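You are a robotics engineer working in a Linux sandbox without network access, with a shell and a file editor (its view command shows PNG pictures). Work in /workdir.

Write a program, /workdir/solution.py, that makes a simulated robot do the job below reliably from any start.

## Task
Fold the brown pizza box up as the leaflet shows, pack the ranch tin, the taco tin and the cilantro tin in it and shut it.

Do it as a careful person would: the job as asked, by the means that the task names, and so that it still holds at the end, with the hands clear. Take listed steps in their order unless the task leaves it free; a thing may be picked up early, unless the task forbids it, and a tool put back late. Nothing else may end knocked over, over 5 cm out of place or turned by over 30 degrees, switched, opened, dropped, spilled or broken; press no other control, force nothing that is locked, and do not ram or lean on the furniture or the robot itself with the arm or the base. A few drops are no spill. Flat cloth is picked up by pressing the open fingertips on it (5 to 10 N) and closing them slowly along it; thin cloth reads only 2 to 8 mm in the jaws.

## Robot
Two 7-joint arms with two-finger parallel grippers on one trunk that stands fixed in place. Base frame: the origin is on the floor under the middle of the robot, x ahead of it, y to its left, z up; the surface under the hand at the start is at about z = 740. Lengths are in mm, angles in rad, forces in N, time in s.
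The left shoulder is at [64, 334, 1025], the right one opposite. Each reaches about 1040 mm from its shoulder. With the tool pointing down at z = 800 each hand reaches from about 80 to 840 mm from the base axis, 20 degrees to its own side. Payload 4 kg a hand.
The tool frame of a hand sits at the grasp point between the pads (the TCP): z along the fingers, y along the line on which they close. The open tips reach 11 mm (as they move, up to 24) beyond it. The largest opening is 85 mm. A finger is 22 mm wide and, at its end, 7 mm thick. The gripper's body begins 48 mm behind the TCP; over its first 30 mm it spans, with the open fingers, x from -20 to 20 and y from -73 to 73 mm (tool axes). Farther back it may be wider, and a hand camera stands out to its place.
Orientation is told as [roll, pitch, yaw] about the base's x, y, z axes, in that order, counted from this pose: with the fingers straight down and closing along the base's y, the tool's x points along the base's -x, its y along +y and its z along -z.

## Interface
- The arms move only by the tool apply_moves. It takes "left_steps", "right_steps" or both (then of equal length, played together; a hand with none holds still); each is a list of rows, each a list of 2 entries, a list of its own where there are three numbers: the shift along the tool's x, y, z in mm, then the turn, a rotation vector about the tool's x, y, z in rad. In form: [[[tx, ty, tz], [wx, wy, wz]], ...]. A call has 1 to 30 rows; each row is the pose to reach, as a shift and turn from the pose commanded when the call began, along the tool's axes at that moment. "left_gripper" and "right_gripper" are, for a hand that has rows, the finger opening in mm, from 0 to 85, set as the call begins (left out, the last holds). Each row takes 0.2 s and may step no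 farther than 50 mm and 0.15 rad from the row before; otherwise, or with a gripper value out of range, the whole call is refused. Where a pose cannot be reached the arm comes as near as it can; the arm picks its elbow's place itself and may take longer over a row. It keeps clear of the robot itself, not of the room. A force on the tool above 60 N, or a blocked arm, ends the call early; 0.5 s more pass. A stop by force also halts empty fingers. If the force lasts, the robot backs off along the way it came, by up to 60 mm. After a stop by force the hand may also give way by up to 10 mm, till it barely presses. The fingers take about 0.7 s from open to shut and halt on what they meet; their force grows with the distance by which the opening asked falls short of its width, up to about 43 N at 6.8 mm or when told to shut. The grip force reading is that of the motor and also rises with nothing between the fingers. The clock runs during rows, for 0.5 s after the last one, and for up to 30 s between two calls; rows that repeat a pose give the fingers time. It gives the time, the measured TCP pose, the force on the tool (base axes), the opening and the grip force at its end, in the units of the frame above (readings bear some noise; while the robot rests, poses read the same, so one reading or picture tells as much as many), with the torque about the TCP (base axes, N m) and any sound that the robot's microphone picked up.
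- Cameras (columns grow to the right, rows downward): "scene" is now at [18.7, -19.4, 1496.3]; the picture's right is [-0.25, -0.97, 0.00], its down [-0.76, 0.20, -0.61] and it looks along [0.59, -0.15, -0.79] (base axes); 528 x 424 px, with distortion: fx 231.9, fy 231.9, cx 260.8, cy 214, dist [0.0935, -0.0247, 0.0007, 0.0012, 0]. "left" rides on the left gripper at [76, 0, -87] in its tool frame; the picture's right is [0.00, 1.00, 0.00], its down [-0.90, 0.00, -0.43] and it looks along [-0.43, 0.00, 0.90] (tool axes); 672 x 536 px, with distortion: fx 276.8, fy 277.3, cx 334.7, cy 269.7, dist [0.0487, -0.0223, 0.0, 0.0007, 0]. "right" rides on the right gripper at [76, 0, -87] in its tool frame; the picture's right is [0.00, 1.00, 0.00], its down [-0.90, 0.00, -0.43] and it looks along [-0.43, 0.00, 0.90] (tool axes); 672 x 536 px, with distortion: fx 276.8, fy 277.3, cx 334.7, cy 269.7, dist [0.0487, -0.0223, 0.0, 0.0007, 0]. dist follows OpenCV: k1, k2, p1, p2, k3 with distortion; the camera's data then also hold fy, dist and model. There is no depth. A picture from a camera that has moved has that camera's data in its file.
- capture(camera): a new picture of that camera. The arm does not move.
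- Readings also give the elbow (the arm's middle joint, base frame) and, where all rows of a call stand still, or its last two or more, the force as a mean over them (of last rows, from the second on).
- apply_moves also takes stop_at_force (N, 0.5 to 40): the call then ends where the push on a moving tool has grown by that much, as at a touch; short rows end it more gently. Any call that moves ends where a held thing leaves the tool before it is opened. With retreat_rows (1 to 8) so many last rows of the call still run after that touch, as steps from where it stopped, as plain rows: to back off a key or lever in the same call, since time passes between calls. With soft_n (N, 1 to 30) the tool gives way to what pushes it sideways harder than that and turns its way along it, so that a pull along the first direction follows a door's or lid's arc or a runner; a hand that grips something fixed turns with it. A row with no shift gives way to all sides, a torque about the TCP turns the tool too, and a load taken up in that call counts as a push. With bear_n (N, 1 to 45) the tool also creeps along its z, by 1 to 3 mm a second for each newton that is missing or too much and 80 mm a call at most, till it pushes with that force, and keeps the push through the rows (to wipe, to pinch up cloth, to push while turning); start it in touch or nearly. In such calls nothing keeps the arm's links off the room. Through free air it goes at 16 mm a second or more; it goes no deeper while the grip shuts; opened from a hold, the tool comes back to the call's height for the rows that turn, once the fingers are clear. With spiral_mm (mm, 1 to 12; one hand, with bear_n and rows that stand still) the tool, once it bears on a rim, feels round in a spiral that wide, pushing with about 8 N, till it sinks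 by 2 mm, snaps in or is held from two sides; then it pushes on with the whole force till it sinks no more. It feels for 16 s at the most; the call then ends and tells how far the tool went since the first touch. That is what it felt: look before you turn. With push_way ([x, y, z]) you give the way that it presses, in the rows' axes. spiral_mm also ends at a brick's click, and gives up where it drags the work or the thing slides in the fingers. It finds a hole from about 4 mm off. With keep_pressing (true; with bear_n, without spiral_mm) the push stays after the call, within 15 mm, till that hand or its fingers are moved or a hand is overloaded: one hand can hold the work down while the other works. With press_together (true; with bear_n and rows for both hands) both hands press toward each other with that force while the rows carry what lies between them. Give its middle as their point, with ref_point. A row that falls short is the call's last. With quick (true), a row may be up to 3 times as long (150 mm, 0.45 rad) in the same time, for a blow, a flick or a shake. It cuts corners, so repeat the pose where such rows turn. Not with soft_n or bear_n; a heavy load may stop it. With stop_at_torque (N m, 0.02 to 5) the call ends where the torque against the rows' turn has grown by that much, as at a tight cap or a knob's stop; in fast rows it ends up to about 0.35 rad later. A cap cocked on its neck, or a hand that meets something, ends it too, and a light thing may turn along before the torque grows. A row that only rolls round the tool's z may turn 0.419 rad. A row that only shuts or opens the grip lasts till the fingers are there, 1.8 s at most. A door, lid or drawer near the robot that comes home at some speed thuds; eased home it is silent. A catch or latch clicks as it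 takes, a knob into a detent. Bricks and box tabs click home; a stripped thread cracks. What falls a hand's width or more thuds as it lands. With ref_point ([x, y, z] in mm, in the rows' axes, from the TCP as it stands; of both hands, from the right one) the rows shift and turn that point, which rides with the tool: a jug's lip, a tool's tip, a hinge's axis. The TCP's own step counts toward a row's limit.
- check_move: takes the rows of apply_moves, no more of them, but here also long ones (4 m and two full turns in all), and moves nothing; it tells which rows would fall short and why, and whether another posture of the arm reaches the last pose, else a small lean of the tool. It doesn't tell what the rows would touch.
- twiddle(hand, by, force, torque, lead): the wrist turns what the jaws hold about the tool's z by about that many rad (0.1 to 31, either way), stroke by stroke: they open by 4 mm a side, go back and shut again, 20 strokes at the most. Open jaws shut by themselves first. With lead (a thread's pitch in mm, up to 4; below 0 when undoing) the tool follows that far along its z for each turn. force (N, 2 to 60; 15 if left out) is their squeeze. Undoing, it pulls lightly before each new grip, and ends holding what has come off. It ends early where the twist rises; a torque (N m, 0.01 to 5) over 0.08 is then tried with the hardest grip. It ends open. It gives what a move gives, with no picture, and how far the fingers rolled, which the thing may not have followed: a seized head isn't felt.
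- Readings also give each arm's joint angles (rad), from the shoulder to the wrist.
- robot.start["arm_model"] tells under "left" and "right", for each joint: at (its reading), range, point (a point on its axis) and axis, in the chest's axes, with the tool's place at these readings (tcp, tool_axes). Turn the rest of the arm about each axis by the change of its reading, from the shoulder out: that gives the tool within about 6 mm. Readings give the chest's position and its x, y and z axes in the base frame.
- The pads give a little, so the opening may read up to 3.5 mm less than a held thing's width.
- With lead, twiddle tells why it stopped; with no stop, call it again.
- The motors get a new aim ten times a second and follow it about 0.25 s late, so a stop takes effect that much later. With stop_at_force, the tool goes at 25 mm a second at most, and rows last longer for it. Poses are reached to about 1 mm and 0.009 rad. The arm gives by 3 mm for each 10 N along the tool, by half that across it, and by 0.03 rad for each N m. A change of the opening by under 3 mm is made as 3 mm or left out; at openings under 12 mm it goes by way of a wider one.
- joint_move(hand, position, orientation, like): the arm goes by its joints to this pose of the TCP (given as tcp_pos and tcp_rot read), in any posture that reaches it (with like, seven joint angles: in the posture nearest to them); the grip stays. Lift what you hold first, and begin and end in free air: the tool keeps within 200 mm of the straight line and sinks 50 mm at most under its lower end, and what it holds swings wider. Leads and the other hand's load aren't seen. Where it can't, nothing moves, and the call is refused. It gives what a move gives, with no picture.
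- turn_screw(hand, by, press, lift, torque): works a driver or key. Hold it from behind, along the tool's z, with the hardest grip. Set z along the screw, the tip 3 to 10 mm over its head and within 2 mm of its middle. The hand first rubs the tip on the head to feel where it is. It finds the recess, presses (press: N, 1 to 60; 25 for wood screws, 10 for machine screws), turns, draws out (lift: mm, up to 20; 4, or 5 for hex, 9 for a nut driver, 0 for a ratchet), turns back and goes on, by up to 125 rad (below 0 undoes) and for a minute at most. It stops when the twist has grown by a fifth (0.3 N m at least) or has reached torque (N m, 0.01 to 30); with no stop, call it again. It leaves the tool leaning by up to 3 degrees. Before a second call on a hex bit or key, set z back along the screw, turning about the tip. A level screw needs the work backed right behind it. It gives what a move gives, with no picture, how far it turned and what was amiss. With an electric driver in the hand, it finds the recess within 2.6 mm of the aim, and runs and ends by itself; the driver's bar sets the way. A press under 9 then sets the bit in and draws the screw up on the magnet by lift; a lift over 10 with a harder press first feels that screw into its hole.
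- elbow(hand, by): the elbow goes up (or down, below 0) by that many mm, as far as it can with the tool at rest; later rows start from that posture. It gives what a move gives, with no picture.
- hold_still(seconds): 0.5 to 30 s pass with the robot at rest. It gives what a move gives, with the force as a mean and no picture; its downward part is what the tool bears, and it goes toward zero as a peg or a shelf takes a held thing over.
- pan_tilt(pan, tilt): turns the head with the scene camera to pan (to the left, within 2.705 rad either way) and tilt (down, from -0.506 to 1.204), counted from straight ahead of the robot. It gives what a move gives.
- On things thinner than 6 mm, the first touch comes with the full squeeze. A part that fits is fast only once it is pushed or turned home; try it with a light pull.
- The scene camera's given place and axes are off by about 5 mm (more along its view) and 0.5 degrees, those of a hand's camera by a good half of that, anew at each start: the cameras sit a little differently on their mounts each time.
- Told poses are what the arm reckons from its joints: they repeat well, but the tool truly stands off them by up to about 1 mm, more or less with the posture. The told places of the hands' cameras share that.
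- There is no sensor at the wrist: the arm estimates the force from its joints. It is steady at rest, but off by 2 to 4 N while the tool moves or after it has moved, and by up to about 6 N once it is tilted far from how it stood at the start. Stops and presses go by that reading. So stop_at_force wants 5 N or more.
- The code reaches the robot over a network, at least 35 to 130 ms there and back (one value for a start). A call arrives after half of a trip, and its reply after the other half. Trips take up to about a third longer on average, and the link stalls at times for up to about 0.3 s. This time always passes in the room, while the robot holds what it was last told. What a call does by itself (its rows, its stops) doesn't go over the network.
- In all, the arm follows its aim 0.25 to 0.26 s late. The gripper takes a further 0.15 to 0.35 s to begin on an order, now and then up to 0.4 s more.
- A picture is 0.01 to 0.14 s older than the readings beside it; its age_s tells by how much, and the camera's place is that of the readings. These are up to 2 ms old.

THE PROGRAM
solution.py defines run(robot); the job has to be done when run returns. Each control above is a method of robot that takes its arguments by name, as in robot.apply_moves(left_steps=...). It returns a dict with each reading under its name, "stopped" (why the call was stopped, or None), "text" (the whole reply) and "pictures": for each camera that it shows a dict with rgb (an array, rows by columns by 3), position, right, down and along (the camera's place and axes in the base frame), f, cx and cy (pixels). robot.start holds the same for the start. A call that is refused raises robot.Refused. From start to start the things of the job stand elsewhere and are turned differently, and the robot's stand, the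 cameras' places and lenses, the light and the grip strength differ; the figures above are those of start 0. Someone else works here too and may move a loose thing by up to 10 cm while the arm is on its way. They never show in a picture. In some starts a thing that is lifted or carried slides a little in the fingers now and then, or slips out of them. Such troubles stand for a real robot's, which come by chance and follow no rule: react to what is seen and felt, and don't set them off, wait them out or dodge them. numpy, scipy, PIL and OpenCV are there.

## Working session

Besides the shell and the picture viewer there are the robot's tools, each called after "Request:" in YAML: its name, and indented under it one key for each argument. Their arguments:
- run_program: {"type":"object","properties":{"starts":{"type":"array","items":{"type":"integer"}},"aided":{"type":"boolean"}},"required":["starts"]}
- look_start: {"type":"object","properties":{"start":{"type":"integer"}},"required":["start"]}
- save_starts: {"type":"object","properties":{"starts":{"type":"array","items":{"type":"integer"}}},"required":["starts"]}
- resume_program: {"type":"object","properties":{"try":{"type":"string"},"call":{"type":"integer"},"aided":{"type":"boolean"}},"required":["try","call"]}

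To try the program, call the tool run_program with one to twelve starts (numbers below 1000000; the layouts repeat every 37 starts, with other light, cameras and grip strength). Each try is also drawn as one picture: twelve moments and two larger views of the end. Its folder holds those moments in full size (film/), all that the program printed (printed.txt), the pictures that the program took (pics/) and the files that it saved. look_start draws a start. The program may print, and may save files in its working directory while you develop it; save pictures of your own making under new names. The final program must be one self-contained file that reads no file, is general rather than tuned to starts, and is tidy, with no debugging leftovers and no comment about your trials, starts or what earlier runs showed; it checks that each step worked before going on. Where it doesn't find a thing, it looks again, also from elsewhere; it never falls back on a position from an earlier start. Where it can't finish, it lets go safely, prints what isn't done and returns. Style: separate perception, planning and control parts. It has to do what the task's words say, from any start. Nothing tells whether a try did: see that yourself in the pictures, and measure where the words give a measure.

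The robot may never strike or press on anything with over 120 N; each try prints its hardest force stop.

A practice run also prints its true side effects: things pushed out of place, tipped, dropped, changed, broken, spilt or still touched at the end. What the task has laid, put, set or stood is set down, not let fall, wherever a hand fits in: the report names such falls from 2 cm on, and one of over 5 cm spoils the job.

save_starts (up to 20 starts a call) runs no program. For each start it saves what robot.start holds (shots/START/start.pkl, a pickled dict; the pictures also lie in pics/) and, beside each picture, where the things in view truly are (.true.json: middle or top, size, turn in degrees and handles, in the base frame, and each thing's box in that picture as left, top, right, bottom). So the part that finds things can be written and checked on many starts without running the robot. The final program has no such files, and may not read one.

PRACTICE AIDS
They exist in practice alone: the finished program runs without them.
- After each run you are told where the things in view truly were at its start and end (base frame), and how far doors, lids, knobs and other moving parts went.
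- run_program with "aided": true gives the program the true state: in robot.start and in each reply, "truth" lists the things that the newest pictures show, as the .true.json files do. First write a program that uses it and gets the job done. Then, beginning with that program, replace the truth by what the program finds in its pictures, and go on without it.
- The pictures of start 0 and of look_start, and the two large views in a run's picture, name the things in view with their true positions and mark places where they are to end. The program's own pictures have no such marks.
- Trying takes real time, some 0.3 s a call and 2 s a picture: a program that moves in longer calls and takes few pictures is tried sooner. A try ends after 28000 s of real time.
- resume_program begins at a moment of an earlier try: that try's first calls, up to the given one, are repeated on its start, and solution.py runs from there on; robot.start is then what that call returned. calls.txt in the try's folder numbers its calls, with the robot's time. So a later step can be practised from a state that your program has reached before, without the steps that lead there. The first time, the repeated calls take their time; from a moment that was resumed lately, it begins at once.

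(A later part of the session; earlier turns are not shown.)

```bash
cd /workdir; cat src/60_job.py
```

```text
# ======================================================================================
# The job
# ======================================================================================

# The least angle at which a panel, let go, counts as folded.
FOLDED = {"side": 83, "ear": 76, "wing": 87, "flap": 48, "wall": 22}


class Job:
    TRIES = 3

    def __init__(self, robot):
        self.rig = Rig(robot)
        self.left, self.right = self.rig.left, self.rig.right
        self.attempt = 0
        self.frame = self.tray_frame = self.lid_frame = None
        self.angles = {}
        self.tins, self.first_seen, self.packed = {}, {}, {}
        self.edge = self.wall_y = self.grip_tilt = None

    def steps(self):
        return [
            ("finding the blank", self.survey),
            ("lining up the cameras", self.calibrate),
            ("laying the blank out", self.lay_out),
            ("folding the sides", self.fold_sides),
            ("folding the back ears", self.fold_back_ears),
            ("folding the front ears", self.fold_front_ears),
            ("rolling the front wall", self.roll_front),
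            ("locking the front wall", self.lock_front),
            ("raising the back wall", self.raise_back),
            ("folding the wings and the flap", self.fold_lid_edges),
            ("raising the lid", self.raise_lid),
            *[(f"packing the {name} tin", partial(self.pack, name)) for name in TIN_COLOURS],
            ("checking the tins", self.check_tins),
            ("shutting the lid", self.shut),
        ]

    def run(self):
        steps = self.steps()
        for number, (what, step) in enumerate(steps):
            for self.attempt in range(self.TRIES):
                try:
                    step()
                    break
                except Trouble as trouble:
                    print(f"Trouble with {what}: {trouble}.")
                    self.let_go(for_good=self.attempt == self.TRIES - 1)
            else:
                print("Not done: " + ", ".join(name for name, _ in steps[number:]) + ".")
                return
        print("The box is folded, packed and shut.")

    def let_go(self, for_good):
        """Lift both hands off the card. A tin is kept for the next try, or else set down."""
        for arm in (self.right, self.left):
            try:
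                arm.aim = arm.unloaded()
                if arm is self.right and self.holds_tin():
                    if not for_good:
                        arm.rise(RIM_Z + 25)
                        continue
                    arm.touch_down(TABLE, Way(arm.tip(TABLE) * (1, 1, 0), arm.aim.R, gap=TIN_WIDTH))
                    arm.grip(TIN_WIDTH + 9)
                elif 1.5 < arm.gap < 20:
                    arm.grip(30)
                arm.rise(130)
                arm.aim = arm.pose
            except Trouble as trouble:
                print(f"The {arm.name} hand is not clear: {trouble}.")

    # ---- looking

    def look(self, arm, unsure=()):
        """Find the box again from where a hand is, leaving out the panels whose angles are unsure."""
        def sure(name):
            return not any(hangs_from(name, root) for root in unsure)

        for _ in range(3):
            picture = arm.look()
            fit = fit_box([picture], self.angles, self.frame, sure)
            if fit.quality < 0.62 or fit.support < 12:
                guesses = search_box(picture, self.angles, self.frame, 130, 30, sure)
                fit = max([fit] + [fit_box([picture], self.angles, guess, sure) for guess in guesses],
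                          key=lambda f: f.support * f.quality)
            if fit.quality > 0.45 and fit.support > 12:
                self.frame = fit.frame
                return picture
            arm.move(Pose(arm.aim.p + 50 * UP, arm.aim.R))
        raise Trouble("the box is not to be seen")

    def folded(self, name):
        return self.angles.get(name, 0) >= FOLDED[name.split()[-1]]

    def check_folds(self, picture, names):
        for name in names:
            self.angles[name] = measure_fold(picture, self.frame, self.angles, name)
        for name in names:
            if not self.folded(name):
                raise Trouble(f"the {name} shows at {self.angles[name]:.0f} degrees")

    def note_sides(self, picture):
        for name in pair("side"):
            self.angles[name] = measure_fold(picture, self.frame, self.angles, name) or self.angles[name]

    def note_tins(self, picture):
        for name in TIN_COLOURS:
            tin = find_tin(picture, name)
            if tin and tin.likeness > 0.45 and np.hypot(*tin.foot[:2]) < 1150:
                if name not in self.tins or tin.likeness > self.tins[name].likeness:
                    self.tins[name] = tin

    # ---- the blank

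    def survey(self):
        shown = self.rig.robot.start["pictures"]
        pictures = [Picture(shown["left"]), Picture(shown["right"])]
        others = [(self.left, 450, 0), (self.right, 520, -290), (self.left, 600, 100), (self.left, 330, 0)]
        fits = []
        for looked in range(len(pictures) + len(others)):
            if looked >= len(pictures):
                if max(fit.support for fit in fits) > 45 and len(self.tins) == len(TIN_COLOURS):
                    break
                arm, x, y = others.pop(0)
                arm.follow(TABLE, Way((x, y, 300), tool_axes(0)))
                pictures.append(arm.look())
            picture = pictures[looked]
            self.note_tins(picture)
            if not fits or max(fit.support for fit in fits) < 70:
                guesses = search_box(picture, {}, Frame(540, -40, 0), 260, 50)
                fits += [fit_box([picture], {}, guess) for guess in guesses]
        best = max(fits, key=lambda fit: fit.support)
        if best.support < 35 or best.quality < 0.45:
            raise Trouble("the blank is not to be seen")
        if len(self.tins) < len(TIN_COLOURS):
            raise Trouble("not all the tins are to be seen")
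        self.frame = best.frame
        self.first_seen = {name: tin.foot for name, tin in self.tins.items()}
        self.wall_y = min(foot[1] for foot in self.first_seen.values()) - 66
        self.edge = find_table_edge(pictures + [Picture(shown["scene"], on_hand=False)], self.frame)

    def calibrate(self):
        """Find how each hand's camera sits, from views of the blank with the hand spun about."""
        self.right.travel(TABLE, Way((420, -260, 280), tool_axes(0)))
        self.right.swing(TABLE, Way((400, -280, 250), tool_axes(270)))
        self.left.swing(self.frame, Way((0, 110, 170), tool_axes(90)))
        seen = []
        for arm, views, rest in (
            (self.left, ((0, 60, 90), (-70, 60, 180), (0, 100, 270)), leaning("left", 0, 260, 130)),
            (self.right, ((0, -90, 270), (-70, -30, 180), (0, 10, 90)), leaning("right", 0, -110, 130)),
        ):
            arm.mount, pictures = np.zeros(6), []
            for x, y, spin in views:
                arm.travel(self.frame, Way((x, y, 130), tool_axes(spin)), grip=0)
                pictures.append(self.look(arm))
            fit = fit_box(pictures, {}, self.frame, calibrate=True)
            if fit.quality < 0.55:
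                raise Trouble("the views of the blank do not agree")
            self.frame, arm.mount = fit.frame, fit.mount
            arm.travel(self.frame, rest)
            seen += pictures
        self.tray_frame, self.lid_frame = plan_work_frames(
            self.frame, self.edge, find_clear_depth(seen, self.frame), [tin.foot for tin in self.tins.values()])

    def lay_out(self):
        """Slide the blank, under a fingertip at either end, to where it is to be folded."""
        goal, ends = self.tray_frame, {self.left: 260, self.right: -112}

        def move_both(frames, heights, force=0):
            self.rig.play({arm: [arm.pose_for(frame, leaning(arm.name, 0, y, CARD + height, (0, 0, force)))
                                 for frame in frames for height in heights] for arm, y in ends.items()})

        for _ in range(7):
            for arm, y in ends.items():
                arm.travel(self.frame, leaning(arm.name, 0, y, 100))
            expected = self.frame
            self.look(self.right)
            if self.frame.apart(goal) < 14:
                return
            if self.frame.apart(expected) < 35:
                path, end = plan_drag(self.frame, goal)
                move_both([self.frame], (80, 45, 15, 4, 0))
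                move_both([self.frame], (0, 0), 10)
                move_both(path, (0,), 10)
                move_both(path[-1:], (0, 15, 55, 95))
                self.frame = end
        raise Trouble("the blank does not follow the fingers")

    # ---- the tray

    def fold_sides(self):
        arm = self.right
        arm.travel(self.frame, leaning("right", 0, -120, 130))
        self.look(arm, pair("side"))
        holder = Holder(self.left, self.frame, 35, 45)
        for sx in (1, -1):
            name = paired("side", sx)
            if not self.folded(name):
                self.fold_side(sx, holder)
                arm.travel(self.frame, leaning("right", sx * 70, -80, 110), leaning("right", sx * 30, -70, 90))
                self.angles.update({name: 90, paired("front ear", sx): -32, paired("back ear", sx): -32})
                self.check_folds(self.look(arm, [name]), [name])
        holder.release()
        arm.travel(self.frame, leaning("right", 0, -90, 110))

    def fold_side(self, sx, holder):
        """The card springs back, so the side is pressed well past the upright."""
        arm, frame, crease = self.right, holder.frame, side_crease(sx)
        holder.brace(9 * crease.inward)
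        arm.travel(frame, leaning("right", sx * 130, -110, 110))
        if self.angles.get(paired("side", sx), 0) < 30:
            crease = raise_edge(arm, frame, crease, holder)
        aim = 144
        arm.follow(frame, *crease.sweep_over(134), crease.sweep(140, 12), *[crease.sweep(aim, 18)] * 2)
        for _ in range(5):
            aim += np.clip(0.8 * (151 - crease.angle_at(arm.tip(frame, crease.corner))), -6, 4)
            arm.follow(frame, *[crease.sweep(aim, 18)] * 4)
        arm.follow(frame, crease.sweep(141, 6), *crease.sweep_back(141))

    def fold_ear(self, arm, sx, sy):
        there, back = ear_paths(arm.name, sx, sy)
        arm.follow(self.frame, *there, step=20)
        arm.follow(self.frame, *back, step=25)

    def fold_back_ears(self):
        arm, ears = self.left, pair("back ear")
        arm.travel(self.frame, leaning("left", 0, 130, 110))
        self.look(arm, ears)
        holder = Holder(self.right, self.frame, -35, 18)
        for sx in (1, -1):
            if not self.folded(paired("back ear", sx)):
                self.fold_ear(arm, sx, 1)
        holder.release()
        self.right.travel(self.frame, leaning("right", 0, -110, 120))
        arm.travel(self.frame, leaning("left", 0, 80, 90))
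        self.angles.update(dict.fromkeys(pair("side"), 80) | dict.fromkeys(ears, 96))
        picture = self.look(arm, pair("side"))
        self.note_sides(picture)
        self.check_folds(picture, ears)

    def fold_front_ears(self):
        """Folding the ears leans the sides out, so these are pushed upright again, too."""
        arm, ears = self.right, pair("front ear")
        arm.travel(self.frame, leaning("right", 0, -110, 120))
        self.look(arm, pair("side"))
        holder = Holder(self.left, self.frame, 35, 25)
        for sx in (-1, 1):
            clear = leaning("right", sx * 110, -120, 100)
            arm.travel(self.frame, clear)
            if not self.folded(paired("front ear", sx)):
                self.fold_ear(arm, sx, -1)
            arm.follow(self.frame, clear, *straighten_path(sx), clear, step=25)
        holder.release()
        self.left.travel(self.frame, leaning("left", 0, 150, 130))
        arm.travel(self.frame, leaning("right", 0, -60, 90))
        self.angles.update(dict.fromkeys(pair("side"), 90) | dict.fromkeys(ears, 95))
        self.check_folds(self.look(arm, pair("side")), pair("side") + ears)

    def roll_front(self):
        arm = self.right
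        if self.folded("front wall"):
            return
        if self.attempt:
            arm.travel(self.frame, leaning("right", 0, -40, 130), grip=0)
            self.look(arm, ["front wall"])
        frame = self.frame
        arm.travel(frame, Way((0, -200, 130), ACROSS_FRONT), grip=0)
        holder = Holder(self.left, frame, 25, 45)
        holder.brace(8 * EY)
        raise_edge(arm, frame, FRONT_CREASE, holder)
        arm.follow(frame, *front_sweep_path())
        holder.brace(3 * EY)
        for gap, ways in roll_stages():
            arm.follow(frame, *ways, grip=gap, step=15)
        for height, pull in ((6, 0), (6, 0), (6, 0), (9, 0), (12, 0), (9, 12), (9, -12), (6, 0), (6, 0)):
            arm.follow(frame, *[astride_front(-69, height, 20, (0, pull, 0))] * 7, grip=0)
            if arm.gap < 12:
                break
        if not 6 < arm.gap < 12:
            raise Trouble("the inner wall does not go home")
        self.angles.update({"front wall": 90, "wall top": 85, "inner wall": 95} | dict.fromkeys(pair("front ear"), 90))
        arm.follow(frame, *[pinching_front()] * 3)
        holder.release()
        self.left.travel(frame, leaning("left", 0, 240, 130))
        arm.follow(self.lid_frame, pinching_front(), step=15)
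        self.frame = self.lid_frame
        arm.follow(self.frame, *[astride_front(-53, 10, 60)] * 5, astride_front(-53, 100, 60), grip=60)

    def view_tray(self):
        self.right.rise(100)
        self.right.travel(self.frame, leaning("right", 0, -30, 130), grip=0)
        return self.look(self.right, ["back wall"])

    def lock_front(self):
        """Press the front wall's top till the inner wall's tabs click into their slots."""
        if self.attempt:
            self.pinch_front()
            self.unpinch_front()
        self.view_tray()
        for x in (0, 50, -50):
            if self.rig.clicks >= 2:
                return
            frame = Frame(*self.frame.world((x, 0, 0))[:2], self.frame.yaw)
            presses = [on_rim(0, press) for press in (0, 8, 16, 24, 24, 8)]
            self.right.follow(frame, *[on_rim(0, 0, height) for height in (60, 30, 5)], *presses,
                              on_rim(0, 0, 10), on_rim(0, 0, 60))
        if self.rig.clicks < 2:
            raise Trouble("the tabs did not click")

    # ---- the lid

    def pinch_front(self):
        arm = self.right
        self.view_tray()
        arm.travel(self.frame, astride_front(-65, 100, 36), grip=36)
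        arm.follow(self.frame, astride_front(-65, 60, 36), astride_front(-65, 18, 36), step=25)
        arm.follow(self.frame, *[pinching_front()] * 6, grip=0)
        if not 6 < arm.gap < 12:
            raise Trouble("the fingers missed the front wall")

    def unpinch_front(self):
        self.right.follow(self.frame, *[astride_front(-65, 12, 36)] * 5, astride_front(-65, 100, 36), grip=36)

    def swing_lid_up(self, length):
        """Tip the box so that the left fingers get under the lid, and sweep the lid upright."""
        arm, frame = self.left, self.frame
        arm.rise(170)
        arm.travel(frame, behind_lid(200), behind_lid(25), grip=0)
        self.right.follow(frame, *[pinching_front(tilt, 4) for tilt in (0, 3, 6, 9, 11)])
        arm.follow(frame, under_lid(19, length, -6), step=20)
        self.right.follow(frame, *[pinching_front(tilt, 8) for tilt in (8, 5, 2, 0)])
        angles = (*range(22, 60, 5), *range(65, 101, 10), *[108] * 6)
        arm.follow(frame, *[under_lid(angle, length) for angle in angles], step=20)
        arm.follow(frame, *[under_lid(angle, length, 0) for angle in (95, 80, 65, 50, 40)],
                   under_lid(36, length, -25), step=30)
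        arm.travel(frame, over_lid(320), over_lid(200))
        self.angles["lid"] = 4
        self.check_folds(arm.look(), ["back wall"])

    def raise_back(self):
        """Crease the back wall, then lay the lid back so that the table can bear it for its own folds."""
        self.pinch_front()
        self.swing_lid_up(LID_LENGTH + FLAP_LENGTH)
        self.left.follow(self.frame, *lay_back_path(), step=30)
        self.rig.wait(3)
        self.left.travel(self.frame, leaning("left", 0, 240, 140))
        self.angles.update({"back wall": 1, "lid": 0})
        self.unpinch_front()

    def fold_lid_edges(self):
        arm, view = self.left, leaning("left", 0, 220, 140)
        folds = {"far wing": (wing_crease(1), 168, 4), "near wing": (wing_crease(-1), 168, 4),
                 "flap": (FLAP_CREASE, 115, 3)}
        arm.travel(self.frame, view)
        self.look(arm, folds)
        arm.travel(self.frame, leaning("left", 0, 340, 120))
        self.right.travel(self.frame, leaning("right", 0, -60, 130), leaning("right", 0, 195, 130), grip=0)
        holder = Holder(self.right, self.frame, 195, 35, above=100)
        for name, (crease, end, dwell) in folds.items():
            if not self.folded(name):
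                clear = crease.way(vec(crease.edge()[0], 320, 110))
                holder.brace(7 * crease.inward)
                arm.travel(self.frame, clear)
                if self.angles.get(name, 0) < 30:
                    crease = raise_edge(arm, self.frame, crease, holder)
                arm.follow(self.frame, *crease.sweep_over(end), crease.sweep(end, 5))
                self.rig.wait(dwell)
                arm.follow(self.frame, *crease.sweep_back(end), clear)
                self.angles[name] = 0.57 * end
        arm.travel(self.frame, leaning("left", 0, 340, 120))
        holder.release(110)
        self.right.travel(self.frame, leaning("right", 0, 150, 130), leaning("right", 0, -60, 130))
        arm.travel(self.frame, view)
        self.check_folds(self.look(arm, folds), folds)

    def raise_lid(self):
        self.pinch_front()
        self.swing_lid_up(LID_LENGTH + 1)
        self.left.travel(self.frame, over_lid(320), behind_lid(200))
        self.unpinch_front()

    # ---- the tins

    def pack(self, name):
        self.packed.pop(name, None)
        if self.holds_tin():
            self.place_tin(name)
        else:
            tin = self.seek_tin(name)
            if not lies_packed(self.frame.local(tin.foot)):
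                self.pick_tin(name, tin)
                self.place_tin(name)
        self.note_packed(self.view_tray(), name)
        if name not in self.packed:
            raise Trouble(f"the {name} tin does not lie well in the box")

    def check_tins(self):
        picture = self.view_tray()
        for name in TIN_COLOURS:
            self.packed.pop(name, None)
            self.note_packed(picture, name)
        for name in TIN_COLOURS:
            if name not in self.packed:
                self.pack(name)

    def note_packed(self, picture, name):
        tin = find_tin(picture, name, CARD)
        if tin and tin.likeness > 0.6:
            self.tins[name], place = tin, self.frame.local(tin.foot)[:2]
            if lies_packed(place):
                self.packed[name] = place

    def seek_tin(self, name):
        """Look for a tin where it was last seen, then about the board and the box."""
        arm, last = self.right, self.tins[name].foot
        places = [last, (last + self.frame.origin) / 2, self.frame.origin, self.first_seen[name],
                  self.frame.world((-120, -150, 0)), self.frame.world((120, -150, 0))]
        for heading in (-30, -80):
            for x, y, _ in places:
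                view = Way((min(x, 720), max(y, self.wall_y + 130), 150), tin_tool(heading, 10))
                arm.rise(100)
                arm.travel(TABLE, view, grip=TIN_OPENING)
                tin = find_standing_tin(arm.look(), name)
                if tin and tin.likeness > 0.5:
                    return tin
        raise Trouble(f"the {name} tin is not to be seen")

    def pick_tin(self, name, tin):
        """Come down on a tin until it and its neighbours are seen where they were thought to be, and take it."""
        arm = self.right
        self.tins[name] = tin
        for _ in range(5):
            feet = {key: TABLE.local(tin.foot) for key, tin in self.tins.items()}
            obstacles = tin_obstacles(feet[name], [feet[key] for key in feet if key != name], self.wall_y, self.frame)
            heading, tilt = plan_tin_grip(feet[name], obstacles, arm.chain.shoulder)
            R = tin_tool(heading, tilt)
            arm.travel(TABLE, about_tin(feet[name] + 60 * UP, R, tilt), grip=TIN_OPENING)
            picture = arm.look()
            for other in self.tins.keys() - self.packed.keys() - {name}:
                seen = find_standing_tin(picture, other)
                self.tins[other] = seen if seen and seen.likeness > 0.75 else self.tins[other]
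            self.tins[name] = find_standing_tin(picture, name) or self.seek_tin(name)
            if all(np.linalg.norm(TABLE.local(self.tins[key].foot) - feet[key]) < 10 for key in feet):
                break
        else:
            raise Trouble(f"the {name} tin is not found in the same place twice")
        foot, self.grip_tilt = TABLE.local(self.tins[name].foot), tilt
        arm.follow(TABLE, about_tin(foot + 22 * UP, R, tilt), step=20)
        arm.touch_down(TABLE, about_tin(foot, R, tilt), force=10)
        if arm.tip(TABLE)[2] > about_tin(foot, R, tilt).tip[2] + 10:
            raise Trouble(f"the fingers did not get down beside the {name} tin")
        arm.grip(TIN_WIDTH - 8, 5)
        lift = plan_tin_lift(foot, self.frame)
        self.carry(name, TABLE, about_tin(foot + 8 * UP, R, tilt), about_tin(foot + lift * UP, R, tilt))

    def holds_tin(self):
        return abs(self.right.gap - TIN_WIDTH) < 4.5 and self.right.read("grasp_force") > 10

    def carry(self, name, frame, *ways):
        arrived = self.holds_tin() and self.right.follow(frame, *ways, step=30, may_stop=True)
        if not (arrived and self.holds_tin()):
            self.tins[name] = Tin(TABLE.world(self.right.tip(TABLE) * (1, 1, 0)), 0.0)
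            raise Trouble(f"the {name} tin is not safe in the fingers")

    def place_tin(self, name):
        """Carry a tin low, lift it over the rim, look for room, and set it down."""
        arm, holding = self.right, partial(holding_tin, self.grip_tilt)
        wanted = TIN_PLACES[sorted(self.tins, key=lambda other: self.first_seen[other][0]).index(name)]
        if arm.tip(self.frame)[2] < RIM_Z + 12:
            self.carry(name, self.frame, holding(0, -165, 42), holding(-10, -135, RIM_Z + 15))
        self.carry(name, self.frame, holding(-25, -10, RIM_Z + 15))
        picture = self.look(arm, ["back wall"])
        for other in self.packed:
            self.note_packed(picture, other)
        place = plan_tin_place(wanted, self.packed.values())
        self.carry(name, self.frame, holding(*place, RIM_Z + 15), holding(*place, 30))
        for force in (7, 10):
            arm.touch_down(self.frame, holding(*place, -4), force)
            if arm.tip(self.frame)[2] < holding(*place, CARD + 15).tip[2]:
                break
        else:
            raise Trouble(f"the {name} tin does not get down to the bottom")
        self.tins[name] = Tin(self.frame.world((*place, CARD)), 0.0)
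        arm.grip(TIN_WIDTH + 9)
        arm.rise(120)

    # ---- shutting

    def shut(self):
        """The right fingers hold the front wall and guide the flap in, while the left ones bring the lid down."""
        left, right = self.left, self.right
        if self.attempt:
            left.travel(self.frame, over_lid(320), behind_lid(200), grip=0)
            self.view_tray()
        frame = self.frame
        rim = Frame(*frame.world(1.5 * self.attempt * EY)[:2], frame.yaw)

        def lower_lid(angle, lean=None):
            paths = {left: left.through([left.pose_for(frame, on_lid(angle))], 15)}
            if lean is not None:
                paths[right] = right.through([right.pose_for(rim, on_rim(lean))], 15)
            self.rig.play(paths)
            if left.force(frame)[2] > 15:
                raise Trouble("the lid is caught")

        right.follow(rim, *[on_rim(15, 0, height) for height in (60, 30, 5)],
                     *[on_rim(15, press) for press in (0, 8, 16, 20)], on_rim(20), on_rim(25), grip=0)
        left.follow(frame, under_lid(36, LID_LENGTH, -25), under_lid(38, LID_LENGTH, -4))
        left.follow(frame, *[under_lid(angle, LID_LENGTH) for angle in range(44, 81, 9)],
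                    *[on_lid(angle) for angle in (*range(80, 151, 10), 154)], step=20)
        for angle, lean in ((153, 18), (151, 11), (149, 4), (148, -3), (153, -3), (157, -3), (161, -3),
                            (165, -2), (168, 2), (171, 7), (173, 13)):
            lower_lid(angle, lean)
        right.follow(rim, on_rim(15, 8), on_rim(15, 0), on_rim(15, 0, 6), leaning("right", 0, -105, 70),
                     leaning("right", 0, -130, 120))
        for angle in (176, 179, 181):
            lower_lid(angle)
        left.rise(150)
        left.travel(frame, leaning("left", 0, 250, 200))
        right.travel(frame, leaning("right", 0, -50, 110))
        if not lid_is_down(self.look(right, ["back wall"]), self.frame, self.angles):
            raise Trouble("the lid does not stay down")
        right.travel(frame, leaning("right", 0, -130, 200))


def run(robot):
    Job(robot).run()
```

```bash
cd /workdir; cat dev/tail.py; cat S S2 L build; ls runs | tail -12; diff <(sed -n '/^def front_sweep_path/,/^def on_rim/p' dev/src_066/40_planning.py) <(sed -n '/^def front_sweep_path/,/^def on_rim/p' src/40_planning.py)
```

```text
# ================= DEV TAIL =================
import sys, pickle, base64, builtins, json, traceback
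np.set_printoptions(suppress=True,precision=1,linewidth=250)
_LOG=open('log.txt','w')
def print(*a,**k): builtins.print(*a,file=_LOG,flush=True)
KEYS=['left side','right side','left front ear','right front ear','left back ear','right back ear','front wall','wall top','inner wall','back wall','lid','left lid wing','right lid wing','lid flap']
SH=['Ns','Fs','Nfe','Ffe','Nbe','Fbe','fw','top','in','bw','lid','Nw','Fw','flap']
PIV={'left side':(-91.4,0),'right side':(91.4,0),'front wall':(0,-86.6),'back wall':(0,86.6)}
G={'n':0,'ang':{},'job':None,'tf':None,'T':{}}
def tru(r):
    t=r.get('truth') or []
    if isinstance(t,dict): t=t['things']
    return {x['name'].replace('brown pizza box','').strip():x for x in t}
def true_frame(t):
    if '' not in t: return None
    b=t['']; a=[(0,0)]; w=[b['centre'][:2]]
    for k,v in PIV.items():
        if k in t: a.append(v); w.append(t[k]['pivot'][:2])
    a=np.array(a,float); w=np.array(w,float); a0=a-a.mean(0); w0=w-w.mean(0)
    y=np.arctan2((a0[:,0]*w0[:,1]-a0[:,1]*w0[:,0]).sum(),(a0*w0).sum())/DEG if len(a)>3 else b['yaw']
    o=w.mean(0)-turn(UP,y)[:2,:2]@a.mean(0)
    return Frame(o[0]+OFF[0],o[1]+OFF[1],y)
OFF=(0.5,0.5)
def fr(F): return f'({F.x:.1f},{F.y:.1f},{F.yaw:.1f})'
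def dfr(F,T): return f'({F.x-T.x:.1f},{F.y-T.y:.1f},{F.yaw-T.yaw:.1f})' if T else '-'
_call=Rig.call
def call(self,control,**a):
    r=_call(self,control,**a); G['n']+=1
    f=sys._getframe(1); names=[]
    while f:
        if f.f_code.co_name not in ('play','move','follow','call','run','<module>','look2','step2'): names.append(f.f_code.co_name)
        if f.f_code.co_name=='step2': break
        f=f.f_back
    t=tru(r); G['T'].update(t); G['last']=t; tf=true_frame(t); G['tf']=tf or G['tf']; F=G['job'].frame or TABLE
    s=f"{G['n']:3d} {r.get('time_s',0):5.1f} {'<'.join(names[:2])} {'' if control=='apply_moves' else control}"
    if control!='capture':
        for arm in (self.left,self.right):
            if arm.name+'_steps' in a or a.get('hand')==arm.name or control=='hold_still':
                s+=f" {arm.name[0].upper()}{arm.tip(F)} F{arm.force(F).round(0).astype(int)} g{arm.gap:.0f}"
                if arm.name=='right' and G['job'].wall_y and arm.read('elbow')[1]-G['job'].wall_y<75: s+=f" ELB-{100-(arm.read('elbow')[1]-G['job'].wall_y):02.0f}"
                if control!='apply_moves' and control!='hold_still': s+=f" q{arm.read('joint angles')}"
    for k,sh in zip(KEYS,SH):
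        if k in t and abs(t[k]['now']-G['ang'].get(k,0))>1.4: G['ang'][k]=t[k]['now']; s+=f" {sh}={t[k]['now']:.0f}"
    for k in ('ranch tin','taco tin','cilantro tin'):
        if k in t:
            c=np.array(t[k]['centre'],float); o=G.setdefault(k,c)
            if np.abs(c-o).max()>2.5: G[k]=c; s+=f" {k[:2]}{F.local(c).round().astype(int)}"+(f"tilt{t[k]['tilt']}" if t[k]['tilt'] else '')
    if tf and (G.get('shown') is None or tf.apart(G['shown'])>3): G['shown']=tf; s+=f" box{fr(tf)}"+(f" tilt{t['']['tilt']}" if t['']['tilt'] else '')
    s+=' '+' '.join(l for l in r['text'].split('\n') if any(w in l for w in ('heard','short','reach','meet')) and 'truth' not in l and control!='elbow')[:160]
    if r.get('stopped'): s+=' STOP '+r['stopped'][:140]
    print(' '.join(s.split()).replace('[ ','['))
    return r
Rig.call=call
_fit=fit_box
def fit_box(pictures,angles,frame,wanted=lambda n:True,calibrate=False):
    f=_fit(pictures,angles,frame,wanted,calibrate)
    print(f"    fit {fr(f.frame)} err{dfr(f.frame,G['tf'])} q{f.quality:.2f} s{f.support:.0f}"+(f" mount {f.mount[:3]} {f.mount[3:]*1000}" if calibrate else ''))
    if not calibrate:
        with open('fits.jsonl','a') as o: o.write(json.dumps(dict(n=G['n'],angles=angles,sure=[n for n in PANELS if wanted(n)],frame=[frame.x,frame.y,frame.yaw],mount=list(pictures[0].mount),tf=G['tf'] and [G['tf'].x,G['tf'].y,G['tf'].yaw],true={k:G['T'][k]['now'] for k in KEYS if k in G['T']}))+'\n')
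    return f
_mf=measure_fold
def measure_fold(picture,frame,angles,name,*a,**k):
    r=_mf(picture,frame,angles,name,*a,**k); key=name.replace('far','right').replace('near ','left ').replace('wing','lid wing').replace('flap','lid flap')
    T=G['T'].get(key,{}).get('now'); print(f"    {name}={r:.0f} true {T}"+(' MISMEASURED' if T is not None and abs(T-r)>8 else '')); return r
_ft=find_tin
def find_tin(picture,name,height=BOARD_HEIGHT):
    t=_ft(picture,name,height); T=G['T'].get(name+' tin')
    if G['n']: print(f"    tin {name} h{height}",t and f"{t.foot} like {t.likeness:.2f}",T and (T['centre'],T['tilt']))
    return t
_pw=plan_work_frames
def plan_work_frames(blank,edge,clear,tins):
    r=_pw(blank,edge,clear,tins); print(f"    plan blank{fr(blank)} edge {edge} clear +{clear-blank.x:.0f} ->",fr(r[0]),fr(r[1])); return r
_pg=plan_tin_grip
def plan_tin_grip(foot,obs,sh):
    r=_pg(foot,obs,sh); print('    grip',r,'crowding %.1f'%crowding(about_tin(foot,tin_tool(*r),r[1]),obs)); return r
FINE=()
_play=Rig.play
def play(self,paths,grips=None,may_stop=False,**o):
    f=sys._getframe(1); names=set()
    while f: names.add(f.f_code.co_name); f=f.f_back
    if not names&set(FINE) or 'travel' in names or '__init__' in names: return _play(self,paths,grips,may_stop,**o)
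    n=max(map(len,paths.values()))
    for i in range(n):
        if not _play(self,{a:p[i:i+1] for a,p in paths.items()},grips if i==0 else None,may_stop,**o): return False
    return True
Rig.play=play
_steps=Job.steps
FIRST,LAST,STATE=0,99,None
def steps(self):
    out=[]
    for i,(what,fn) in enumerate(_steps(self)):
        def step2(i=i,what=what,fn=fn):
            print(f'== {i} {what} call {G["n"]}')
            st={k:v for k,v in self.__dict__.items() if k not in ('rig','left','right')}
            enc=lambda v:('F',v.x,v.y,v.yaw) if isinstance(v,Frame) else v
            st={k:enc(v) for k,v in st.items()}; st['tins']={k:(v.foot.tolist(),v.likeness) for k,v in self.tins.items()}
            st['arms']={a.name:(a.aim.p.tolist(),a.aim.R.tolist(),a.mount.tolist()) for a in (self.left,self.right)}; st['clicks']=self.rig.clicks; st['n']=G['n']; st['model']=G['model']
            json.dump(st,open(f'state_{i}_{G["n"]}.json','w'),default=lambda v:v.tolist())
            fn()
        if FIRST<=i<=LAST: out.append((what,step2))
    return out
Job.steps=steps
def run(robot):
    if STATE:
        G['model']=STATE.pop('model'); robot.start.update(G['model'])
    else: G['model']={k:robot.start[k] for k in ('arm_model','chest position','chest axes')}
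    job=G['job']=Job(robot); G['T']=tru(robot.start); G['tf']=true_frame(G['T'])
    if STATE:
        for n,(p,R,m) in STATE.pop('arms').items(): a=getattr(job,n); a.aim=Pose(np.array(p),np.array(R)); a.mount=np.array(m)
        job.rig.clicks=STATE.pop('clicks'); G['n']=STATE.pop('n')
        for k,v in STATE.items(): setattr(job,k,Frame(*v[1:]) if isinstance(v,list) and v and v[0]=='F' else v)
        job.first_seen={k:np.array(v) for k,v in job.first_seen.items()}
        job.tins={k:Tin(np.array(v[0]),v[1]) for k,v in job.tins.items()}
    try: main(job)
    except Exception: print(traceback.format_exc())
    print('END',' '.join(f"{sh}={G['T'][k]['now']:.0f}" for k,sh in zip(KEYS,SH) if k in G['T']))
def main(job): job.run()
#!/bin/bash
# ./S run start fromstep [lines] : log from a step on
awk -v s="$3" '$1=="==" && $2>=s {p=1} p' /workdir/runs/$1_start$2/log.txt | grep -v "capture" | cut -c1-${W:-170} | head -${4:-60}
#!/bin/bash
# ./S2 run : short summary of each start of a run
for d in /workdir/runs/$1_start*; do echo "## ${d##*/} $(grep -c . $d/calls.txt) calls"; grep -h "Trouble\|Not done\|^END\|STOP\|Error\|meet\|short\|reach\|plan \|thud\|MISMEAS" $d/log.txt | grep -v "held thing left.*roll_front\|roll_front.*held thing left\|touch_down.*changed by" | cut -c1-${W:-190}; grep -o "ELB-[0-9]*" $d/log.txt | sort | tail -1; done
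#!/bin/bash
d=$(ls -d /workdir/runs/* | tail -${1:-1} | head -1); echo $d; cat $d/log.txt 2>/dev/null || cat $d/*/log.txt
#!/bin/bash
# ./build            final program
# ./build dev [first last [statefile]] [< extra code]
cd /workdir; cat src/*.py > solution.py
if [ "$1" = dev ]; then
  cat dev/tail.py >> solution.py
  echo "FIRST,LAST=${2:-0},${3:-99}" >> solution.py
  if [ -n "$4" ]; then python3 -c "import json,sys;print('STATE=',repr(json.load(open('$4'))))" >> solution.py; fi
  if [ -n "$X" ]; then cat $X >> solution.py; fi
fi
python3 -m py_compile solution.py; date
066_start2
066_start24
066_start32
066_start36
067_start0
067_start2
067_start32
067_start36
068_start0
068_start2
068_start32
068_start36
8c8,9
<         under = min(16, (edge[2] - HALF_THICKNESS * normal[2] - 3.5) / -down[2])
---
>         under = np.interp(angle, [16, 48, 88], [17, 29, 23])
>         under = min(under, (edge[2] - HALF_THICKNESS * normal[2] - 3.5) / -down[2])
12,13c13,14
<              (64, 4), (77, 3), (88, 3), (88, 3), (88, 3))
<     return [way(*step) for step in there] + [astride_front(y, z, 0) for y, z in ((-103, 88), (-112, 88))]
---
>              (64, 4), (77, 2), (88, 1), (88, 1), (88, 1))
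>     return [way(*step) for step in there] + [astride_front(y, 80, 0) for y in (-103, -112)]
24,25c25,26
<     over = ((-86, 90), (-72, 85), (-60, 76), (-51, 66), (-46, 55), (-45, 45), (-46, 36), (-48, 29))
<     return [(ROLL_GAP, [astride_front(y, z, ROLL_GAP) for y, z in (*[(-112, 88)] * 5, *over)]),
---
>     over = ((-99, 84), (-86, 88), (-72, 85), (-60, 76), (-51, 66), (-46, 55), (-45, 45), (-46, 36), (-48, 29))
>     return [(ROLL_GAP, [astride_front(y, z, ROLL_GAP) for y, z in (*[(-112, 80)] * 5, *over)]),
```

```bash
cd /workdir; for s in 2 32 36 0; do echo == $s; awk '/^STEP|^--- step|== step/{print}' runs/068_start$s/log.txt | head -3; done; head -c 1500 runs/068_start0/log.txt
```

```text
== 2
== 32
== 36
== 0
== 0 finding the blank call 0
    fit (546.3,-120.3,28.7) err(0.7,-1.3,0.7) q0.66 s96
    fit (546.3,-120.3,28.7) err(0.7,-1.3,0.7) q0.66 s96
    fit (596.4,-208.5,30.8) err(50.8,-89.5,2.8) q0.31 s40
== 1 lining up the cameras call 0
1 4.5 travel<calibrate R[-177.2 -61.6 293.7] F[0 -1 1] g85 box(545.8,-118.5,28.7)
2 5.4 travel<calibrate elbow R[-177.5 -61.8 293.6] F[0 -1 1] g85 q[1.1 0.2 1.1 1.7 -0.2 1.3 -3.1]
3 19.1 swing<calibrate joint_move R[-204.7 -69.9 263.8] F[-1 1 1] g85 q[0.1 0.1 0. 1.8 -0. 1.2 1.4]
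4 25.6 swing<calibrate joint_move L[-0.1 109.6 183.4] F[-1 0 0] g85 q[0.7 0.7 0. 1.2 -0. 1.2 0.4]
5 27.1 travel<calibrate L[-0.2 59.6 130.1] F[-1 -1 0] g0
6 0.0 look<look capture
    fit (546.8,-117.3,28.6) err(0.9,1.2,-0.0) q0.63 s55
7 30.6 travel<calibrate L[-70.7 59.8 130.5] F[-1 -1 -1] g0
8 32.0 travel<calibrate elbow L[-70.2 59.7 130.2] F[-2 0 -1] g0 q[0.9 0.8 0.1 1.2 -0.1 1.2 -1.3]
9 0.0 look<look capture
    fit (544.1,-116.6,28.5) err(-1.8,1.9,-0.1) q0.68 s64
10 35.6 travel<calibrate L[-0.8 99.9 130.6] F[-1 -1 0] g0
11 36.7 travel<calibrate elbow L[0.2 100.2 130.3] F[-1 -1 0] g0 q[0.9 0.7 0.4 1.3 -0.3 1.2 -2.6]
12 0.0 look<look capture
    fit (544.4,-119.2,28.5) err(-1.5,-0.7,-0.1) q0.69 s53
    fit (545.2,-118.7,28.3) err(-0.7,-0.2,-0.3) q0.70 s181 mount [ 1.1  0.9 -2.2] [2.8 1.2 3.8]
13 39.2 travel<calibrate L[-0.3 248.6 132.6] F[-1 -1 0] g0
14 41.5 travel<calibrate R[-0.2 -89.7 129.7] F[0 -1 -1] g0
15 0.0 look<look capture
    fit (542.4,-118.6,28.3) err(-3.6,# Notes (dev)
```

```bash
cd /workdir; for s in 2 32 36 0; do echo "#### $s"; W=200 ./S 068 $s 6 32 | awk '/^== 8/{exit} {print}'; done
```

```text
#### 2
== 6 rolling the front wall call 102
103 198.3 travel<roll_front R[0. -200.1 130.5] F[-3 -1 2] g0
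104 201.0 __init__<roll_front L[-0.1 14.7 5. ] F[7 -8 39] g0
105 201.8 brace<__init__ L[-0.1 14.7 4.9] F[0 -1 38] g0
106 202.5 brace<roll_front L[-0.1 14.7 4.8] F[2 5 34] g0
107 204.7 raise_edge<roll_front R[-0.7 -196. 0.4] F[-1 -3 2] g0
108 206.7 push_along<raise_edge R[-0.8 -194.9 0.3] F[0 -13 4] g0
109 210.8 push_along<raise_edge R[-0.9 -171.4 48.3] F[-3 -6 2] g0 fw=4 top=39 in=15
110 212.6 raise_edge<roll_front R[-1.3 -207.8 8.7] F[-1 2 -2] g0 fw=0 top=14 in=-1
111 217.1 roll_front R[0.6 -111.3 80.6] F[0 0 0] g0 fw=64 top=36 in=5
112 217.9 brace<roll_front L[-0.2 14.8 4.9] F[1 1 35] g0
113 221.4 roll_front R[1. -67.8 36.1] F[-3 -4 10] g45 fw=91 top=98 in=14
114 222.8 roll_front R[1.4 -72.3 24.5] F[-3 -2 11] g33 Ffe=93 in=38
115 224.6 roll_front R[1.9 -74.6 10. ] F[-2 -2 3] g26 Nfe=91 Ffe=92 in=60 STOP stopped in row 3 (right hand): the held thing left the tool; the commanded pose is now the measured one
116 225.9 roll_front L[-0.7 15.6 5.6] F[-3 2 3] g0 R[-1.4 -74.3 6.2] F[-1 1 1] g28 Nfe=90 Ffe=90 fw=89 STOP stopped in row 2 (right hand): the held thing left the tool; the commanded pose is now the m
117 226.8 roll_front L[-0.5 15.3 5. ] F[-1 3 37] g0 R[-0.9 -74.6 5.9] F[-3 0 2] g28
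118 228.8 roll_front R[-0.7 -83.2 6.9] F[-4 -6 4] g9 fw=90 top=71 in=110
119 229.9 roll_front R[-0.7 -83.3 7. ] F[-1 -1 -5] g9
120 231.5 release<roll_front L[-0.5 13.9 90.4] F[-1 -1 -1] g0
121 233.1 travel<roll_front L[0.3 229. 132.8] F[-1 -2 -1] g0
122 233.9 travel<roll_front elbow L[0.4 229.3 132.5] F[-1 -1 -1] g0 q[0.2 0.5 0.3 1.7 -0.5 1. -1.1]
123 235.9 roll_front R[-2.4 -180.7 9.4] F[-1 0 -1] g9 box(500.1,-59.9,0.3)
124 238.0 roll_front R[-0.2 -81.7 100. ] F[-1 0 0] g60 top=75 in=104
== 7 locking the front wall call 124
125 239.0 rise<view_tray R[0.3 -80.7 99.9] F[0 1 0] g60
126 242.7 travel<view_tray R[0.1 -18.1 133.1] F[0 0 -2] g0
    fit (502.1,-61.5,0.4) err(1.8,-1.1,0.4) q0.75 s54
128 246.4 lock_front R[0.3 -82.4 112.7] F[1 1 -1] g0 top=86 in=93 heard: click, click
#### 32
== 6 rolling the front wall call 103
104 208.0 travel<roll_front R[0.5 -200.1 129. ] F[0 0 -1] g0
105 210.8 __init__<roll_front L[-0.2 14.3 5.4] F[7 -7 32] g0
106 211.5 brace<__init__ L[-0.2 14.3 5.4] F[2 -3 30] g0
107 212.3 brace<roll_front L[-0.2 14.3 5.3] F[2 5 29] g0
108 214.4 raise_edge<roll_front R[0.3 -195.7 0.1] F[2 -5 1] g0
109 216.3 push_along<raise_edge R[0.2 -194.9 0.1] F[0 -13 4] g0
110 220.5 push_along<raise_edge R[-0.4 -169.1 46.7] F[0 -7 2] g0 top=45 in=15
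111 222.2 raise_edge<roll_front R[0.1 -208.9 8.6] F[0 0 -1] g0 top=17 in=-1
112 226.8 roll_front R[-0.1 -111.7 80.8] F[0 0 0] g0 fw=66 top=32 in=5
113 227.5 brace<roll_front L[-0.3 14.2 5.2] F[1 1 30] g0
114 231.1 roll_front R[2.1 -69.5 35.9] F[-1 -4 10] g46 fw=91 top=78 in=39
115 232.4 roll_front R[1.6 -72. 23.6] F[1 -2 4] g35 Nfe=90 Ffe=90 fw=88 top=97
116 234.7 roll_front R[-0.9 -72. 4.9] F[-1 -1 0] g29 in=60 box(587.7,-21.9,-0.2) STOP stopped in row 4 (right hand): the held thing left the tool; the commanded pose is now the measured one
117 236.3 roll_front L[-0.4 14.7 5.8] F[0 0 4] g0 R[-0.8 -73.4 5.7] F[0 1 0] g27 STOP stopped in row 1 (right hand): the held thing left the tool; the commanded pose is now the measured one
118 237.0 roll_front L[-0.2 14.8 5.3] F[-2 5 30] g0 R[-0.7 -73.6 5.6] F[-1 1 2] g27
119 239.0 roll_front R[-0.5 -82.4 6.9] F[-1 -3 3] g9 fw=90 top=71 in=109
120 240.1 roll_front R[-0.5 -82.5 6.9] F[2 2 -6] g9
121 241.7 release<roll_front L[2. 13.7 93. ] F[1 0 -1] g0
122 244.0 travel<roll_front L[2.7 226.6 134.6] F[0 0 -1] g0
123 245.5 travel<roll_front L[-0.5 230.3 133.5] F[1 0 -1] g0
124 246.8 roll_front R[-0.2 -132.5 8.2] F[1 2 -1] g9 box(587.8,-72.6,-0.1)
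125 249.1 roll_front R[-0.3 -81.3 100.2] F[1 0 -1] g61 top=75 in=104
== 7 locking the front wall call 125
126 252.9 travel<view_tray R[0.1 -18. 132.5] F[0 0 1] g0
    fit (590.1,-75.0,0.0) err(2.0,-1.9,-0.3) q0.84 s57
128 256.4 lock_front R[-0.4 -82.3 111.6] F[1 1 -1] g0 top=88 in=91 heard: click, click
#### 36
== 6 rolling the front wall call 99
100 188.9 travel<roll_front R[0.9 -200.1 130.7] F[1 1 0] g0
101 191.6 __init__<roll_front L[0.1 13.5 5.2] F[5 -6 33] g0
102 192.4 brace<__init__ L[0.2 13.5 5.1] F[1 -2 31] g0
103 193.2 brace<roll_front L[0.2 13.5 5. ] F[2 6 30] g0
104 195.3 raise_edge<roll_front R[0.2 -195.4 -0.4] F[0 -7 3] g0
105 197.3 push_along<raise_edge R[0.1 -194.9 -0.3] F[0 -12 2] g0
106 201.5 push_along<raise_edge R[-0.1 -171. 47.7] F[1 -7 3] g0 fw=4 top=40 in=15
107 203.3 raise_edge<roll_front R[1.3 -208.8 10.5] F[0 0 2] g0 fw=0 top=14 in=-1
108 207.8 roll_front R[-0. -111.6 81.2] F[1 -2 3] g0 fw=46 top=58 in=8
109 208.6 brace<roll_front L[0.1 13.4 5.1] F[1 3 31] g0
110 212.7 roll_front R[1.9 -70.9 33.2] F[1 -4 8] g44 fw=91 top=96 in=20
111 214.0 roll_front R[1.5 -71.4 22.6] F[2 0 6] g35 Ffe=93 top=98 in=37
112 215.4 roll_front R[0.6 -75. 7.9] F[1 -1 6] g28 in=57
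113 217.3 roll_front R[0.4 -78.1 7.8] F[2 0 5] g22 Nfe=90 Ffe=90 fw=89 top=88 in=75
114 219.3 roll_front R[0.3 -79.3 7.9] F[1 -1 5] g20 top=80 in=86
115 221.8 roll_front R[0.3 -84.3 7.8] F[0 -7 8] g9 fw=90 top=71 in=109
116 222.9 roll_front R[0.3 -84.4 7.8] F[4 -2 -3] g9
117 224.5 release<roll_front L[0. 13.6 89.8] F[0 0 -1] g0
118 226.1 travel<roll_front L[0. 228.4 133.3] F[0 -1 0] g0
119 227.3 roll_front R[2.6 -122.3 8.9] F[1 0 0] g9 box(579.8,-73.6,-0.1)
120 229.5 roll_front R[0.4 -82.8 99.8] F[-1 -1 0] g60 top=75 in=104
== 7 locking the front wall call 120
121 230.4 rise<view_tray R[0.6 -82.7 100.3] F[0 -1 1] g60
122 234.2 travel<view_tray R[0.1 -18.5 133.2] F[0 0 1] g0
    fit (580.9,-76.0,0.0) err(1.0,-1.9,-0.3) q0.83 s59
124 237.7 lock_front R[0. -84. 112.4] F[0 -1 0] g0 top=87 in=92 heard: click, click
#### 0
== 6 rolling the front wall call 115
116 220.2 travel<roll_front R[0.7 -200.1 130.7] F[-1 2 1] g0
117 223.0 __init__<roll_front L[0. 13.7 5.2] F[4 -8 39] g0
118 223.9 brace<__init__ L[0.1 13.7 5. ] F[1 -2 37] g0
119 224.7 brace<roll_front L[0.1 13.6 5. ] F[3 3 34] g0
120 226.9 raise_edge<roll_front R[-1.3 -195.5 -0.2] F[-1 -7 2] g0
121 228.9 push_along<raise_edge R[-1.2 -194.8 -0.2] F[0 -12 1] g0
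122 233.1 push_along<raise_edge R[-1.2 -172.2 48.4] F[-2 -7 3] g0 fw=6 top=35 in=15
123 234.9 raise_edge<roll_front R[0.2 -207.7 9.4] F[0 0 1] g0 fw=-0 top=12 in=-1
124 239.5 roll_front R[-0.4 -111.9 81. ] F[0 0 1] g0 fw=41 top=62 in=10
125 240.3 brace<roll_front L[-0.1 13.9 5. ] F[1 1 36] g0
126 244.9 roll_front R[1.4 -71.5 37.6] F[-2 -6 15] g46 Nfe=93 fw=91 top=95 in=22
127 247.0 roll_front R[2.5 -68.6 27.1] F[-1 0 3] g37 Nfe=91 Ffe=92 top=97 in=36 STOP stopped in row 4 (right hand): the held thing left the tool; the commanded pose is now the measured one
128 248.3 roll_front L[0.3 14.1 4.9] F[3 1 33] g0 R[2.7 -69.9 24.8] F[2 2 8] g37 Nfe=90 in=40
129 249.7 roll_front R[2.8 -71.3 15.8] F[-3 4 18] g35 Ffe=91 in=57
130 251.7 roll_front R[2.6 -71.2 14.9] F[2 10 14] g35 in=60
131 253.7 roll_front R[2.6 -71.5 14.9] F[2 9 14] g35
132 255.7 roll_front R[2.6 -71.9 14.7] F[1 9 14] g35
133 257.7 roll_front R[2.4 -72.5 15. ] F[3 9 8] g35 fw=89 in=62
134 259.7 roll_front R[2.3 -73.2 15.3] F[3 9 3] g35
135 261.8 roll_front R[2.3 -75.8 15.8] F[0 16 12] g35
136 263.8 roll_front R[1.6 -69.4 14.1] F[2 0 6] g35
137 265.8 roll_front R[1.6 -69.5 14.1] F[0 11 11] g35
138 267.8 roll_front R[1.5 -69.6 14.1] F[0 11 11] g35
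Trouble with rolling the front wall: the inner wall does not go home.
139 268.9 rise<let_go R[2.4 -71.9 31.9] F[2 -4 2] g36 fw=44 top=65 in=37 box(497.1,-36.5,-0.5) STOP stopped in row 3 (right hand): the held thing left the tool; the commanded pose is now the measured 
140 270.6 rise<let_go L[-0.9 11.5 5. ] F[3 -6 31] g0 R[2.2 -71.7 129. ] F[1 -1 0] g36 top=57 in=35
141 271.9 rise<let_go L[4.4 6.2 129.8] F[0 -1 0] g0
== 6 rolling the front wall call 141
142 275.8 travel<roll_front R[-9.1 -27.7 131.4] F[-18 -4 -1] g36
143 276.6 travel<roll_front R[-4.8 -27.9 132.7] F[-27 -2 -1] g36
    fit (494.8,-38.6,-1.0) err(-1.1,-2.9,-0.5) q0.67 s32
```

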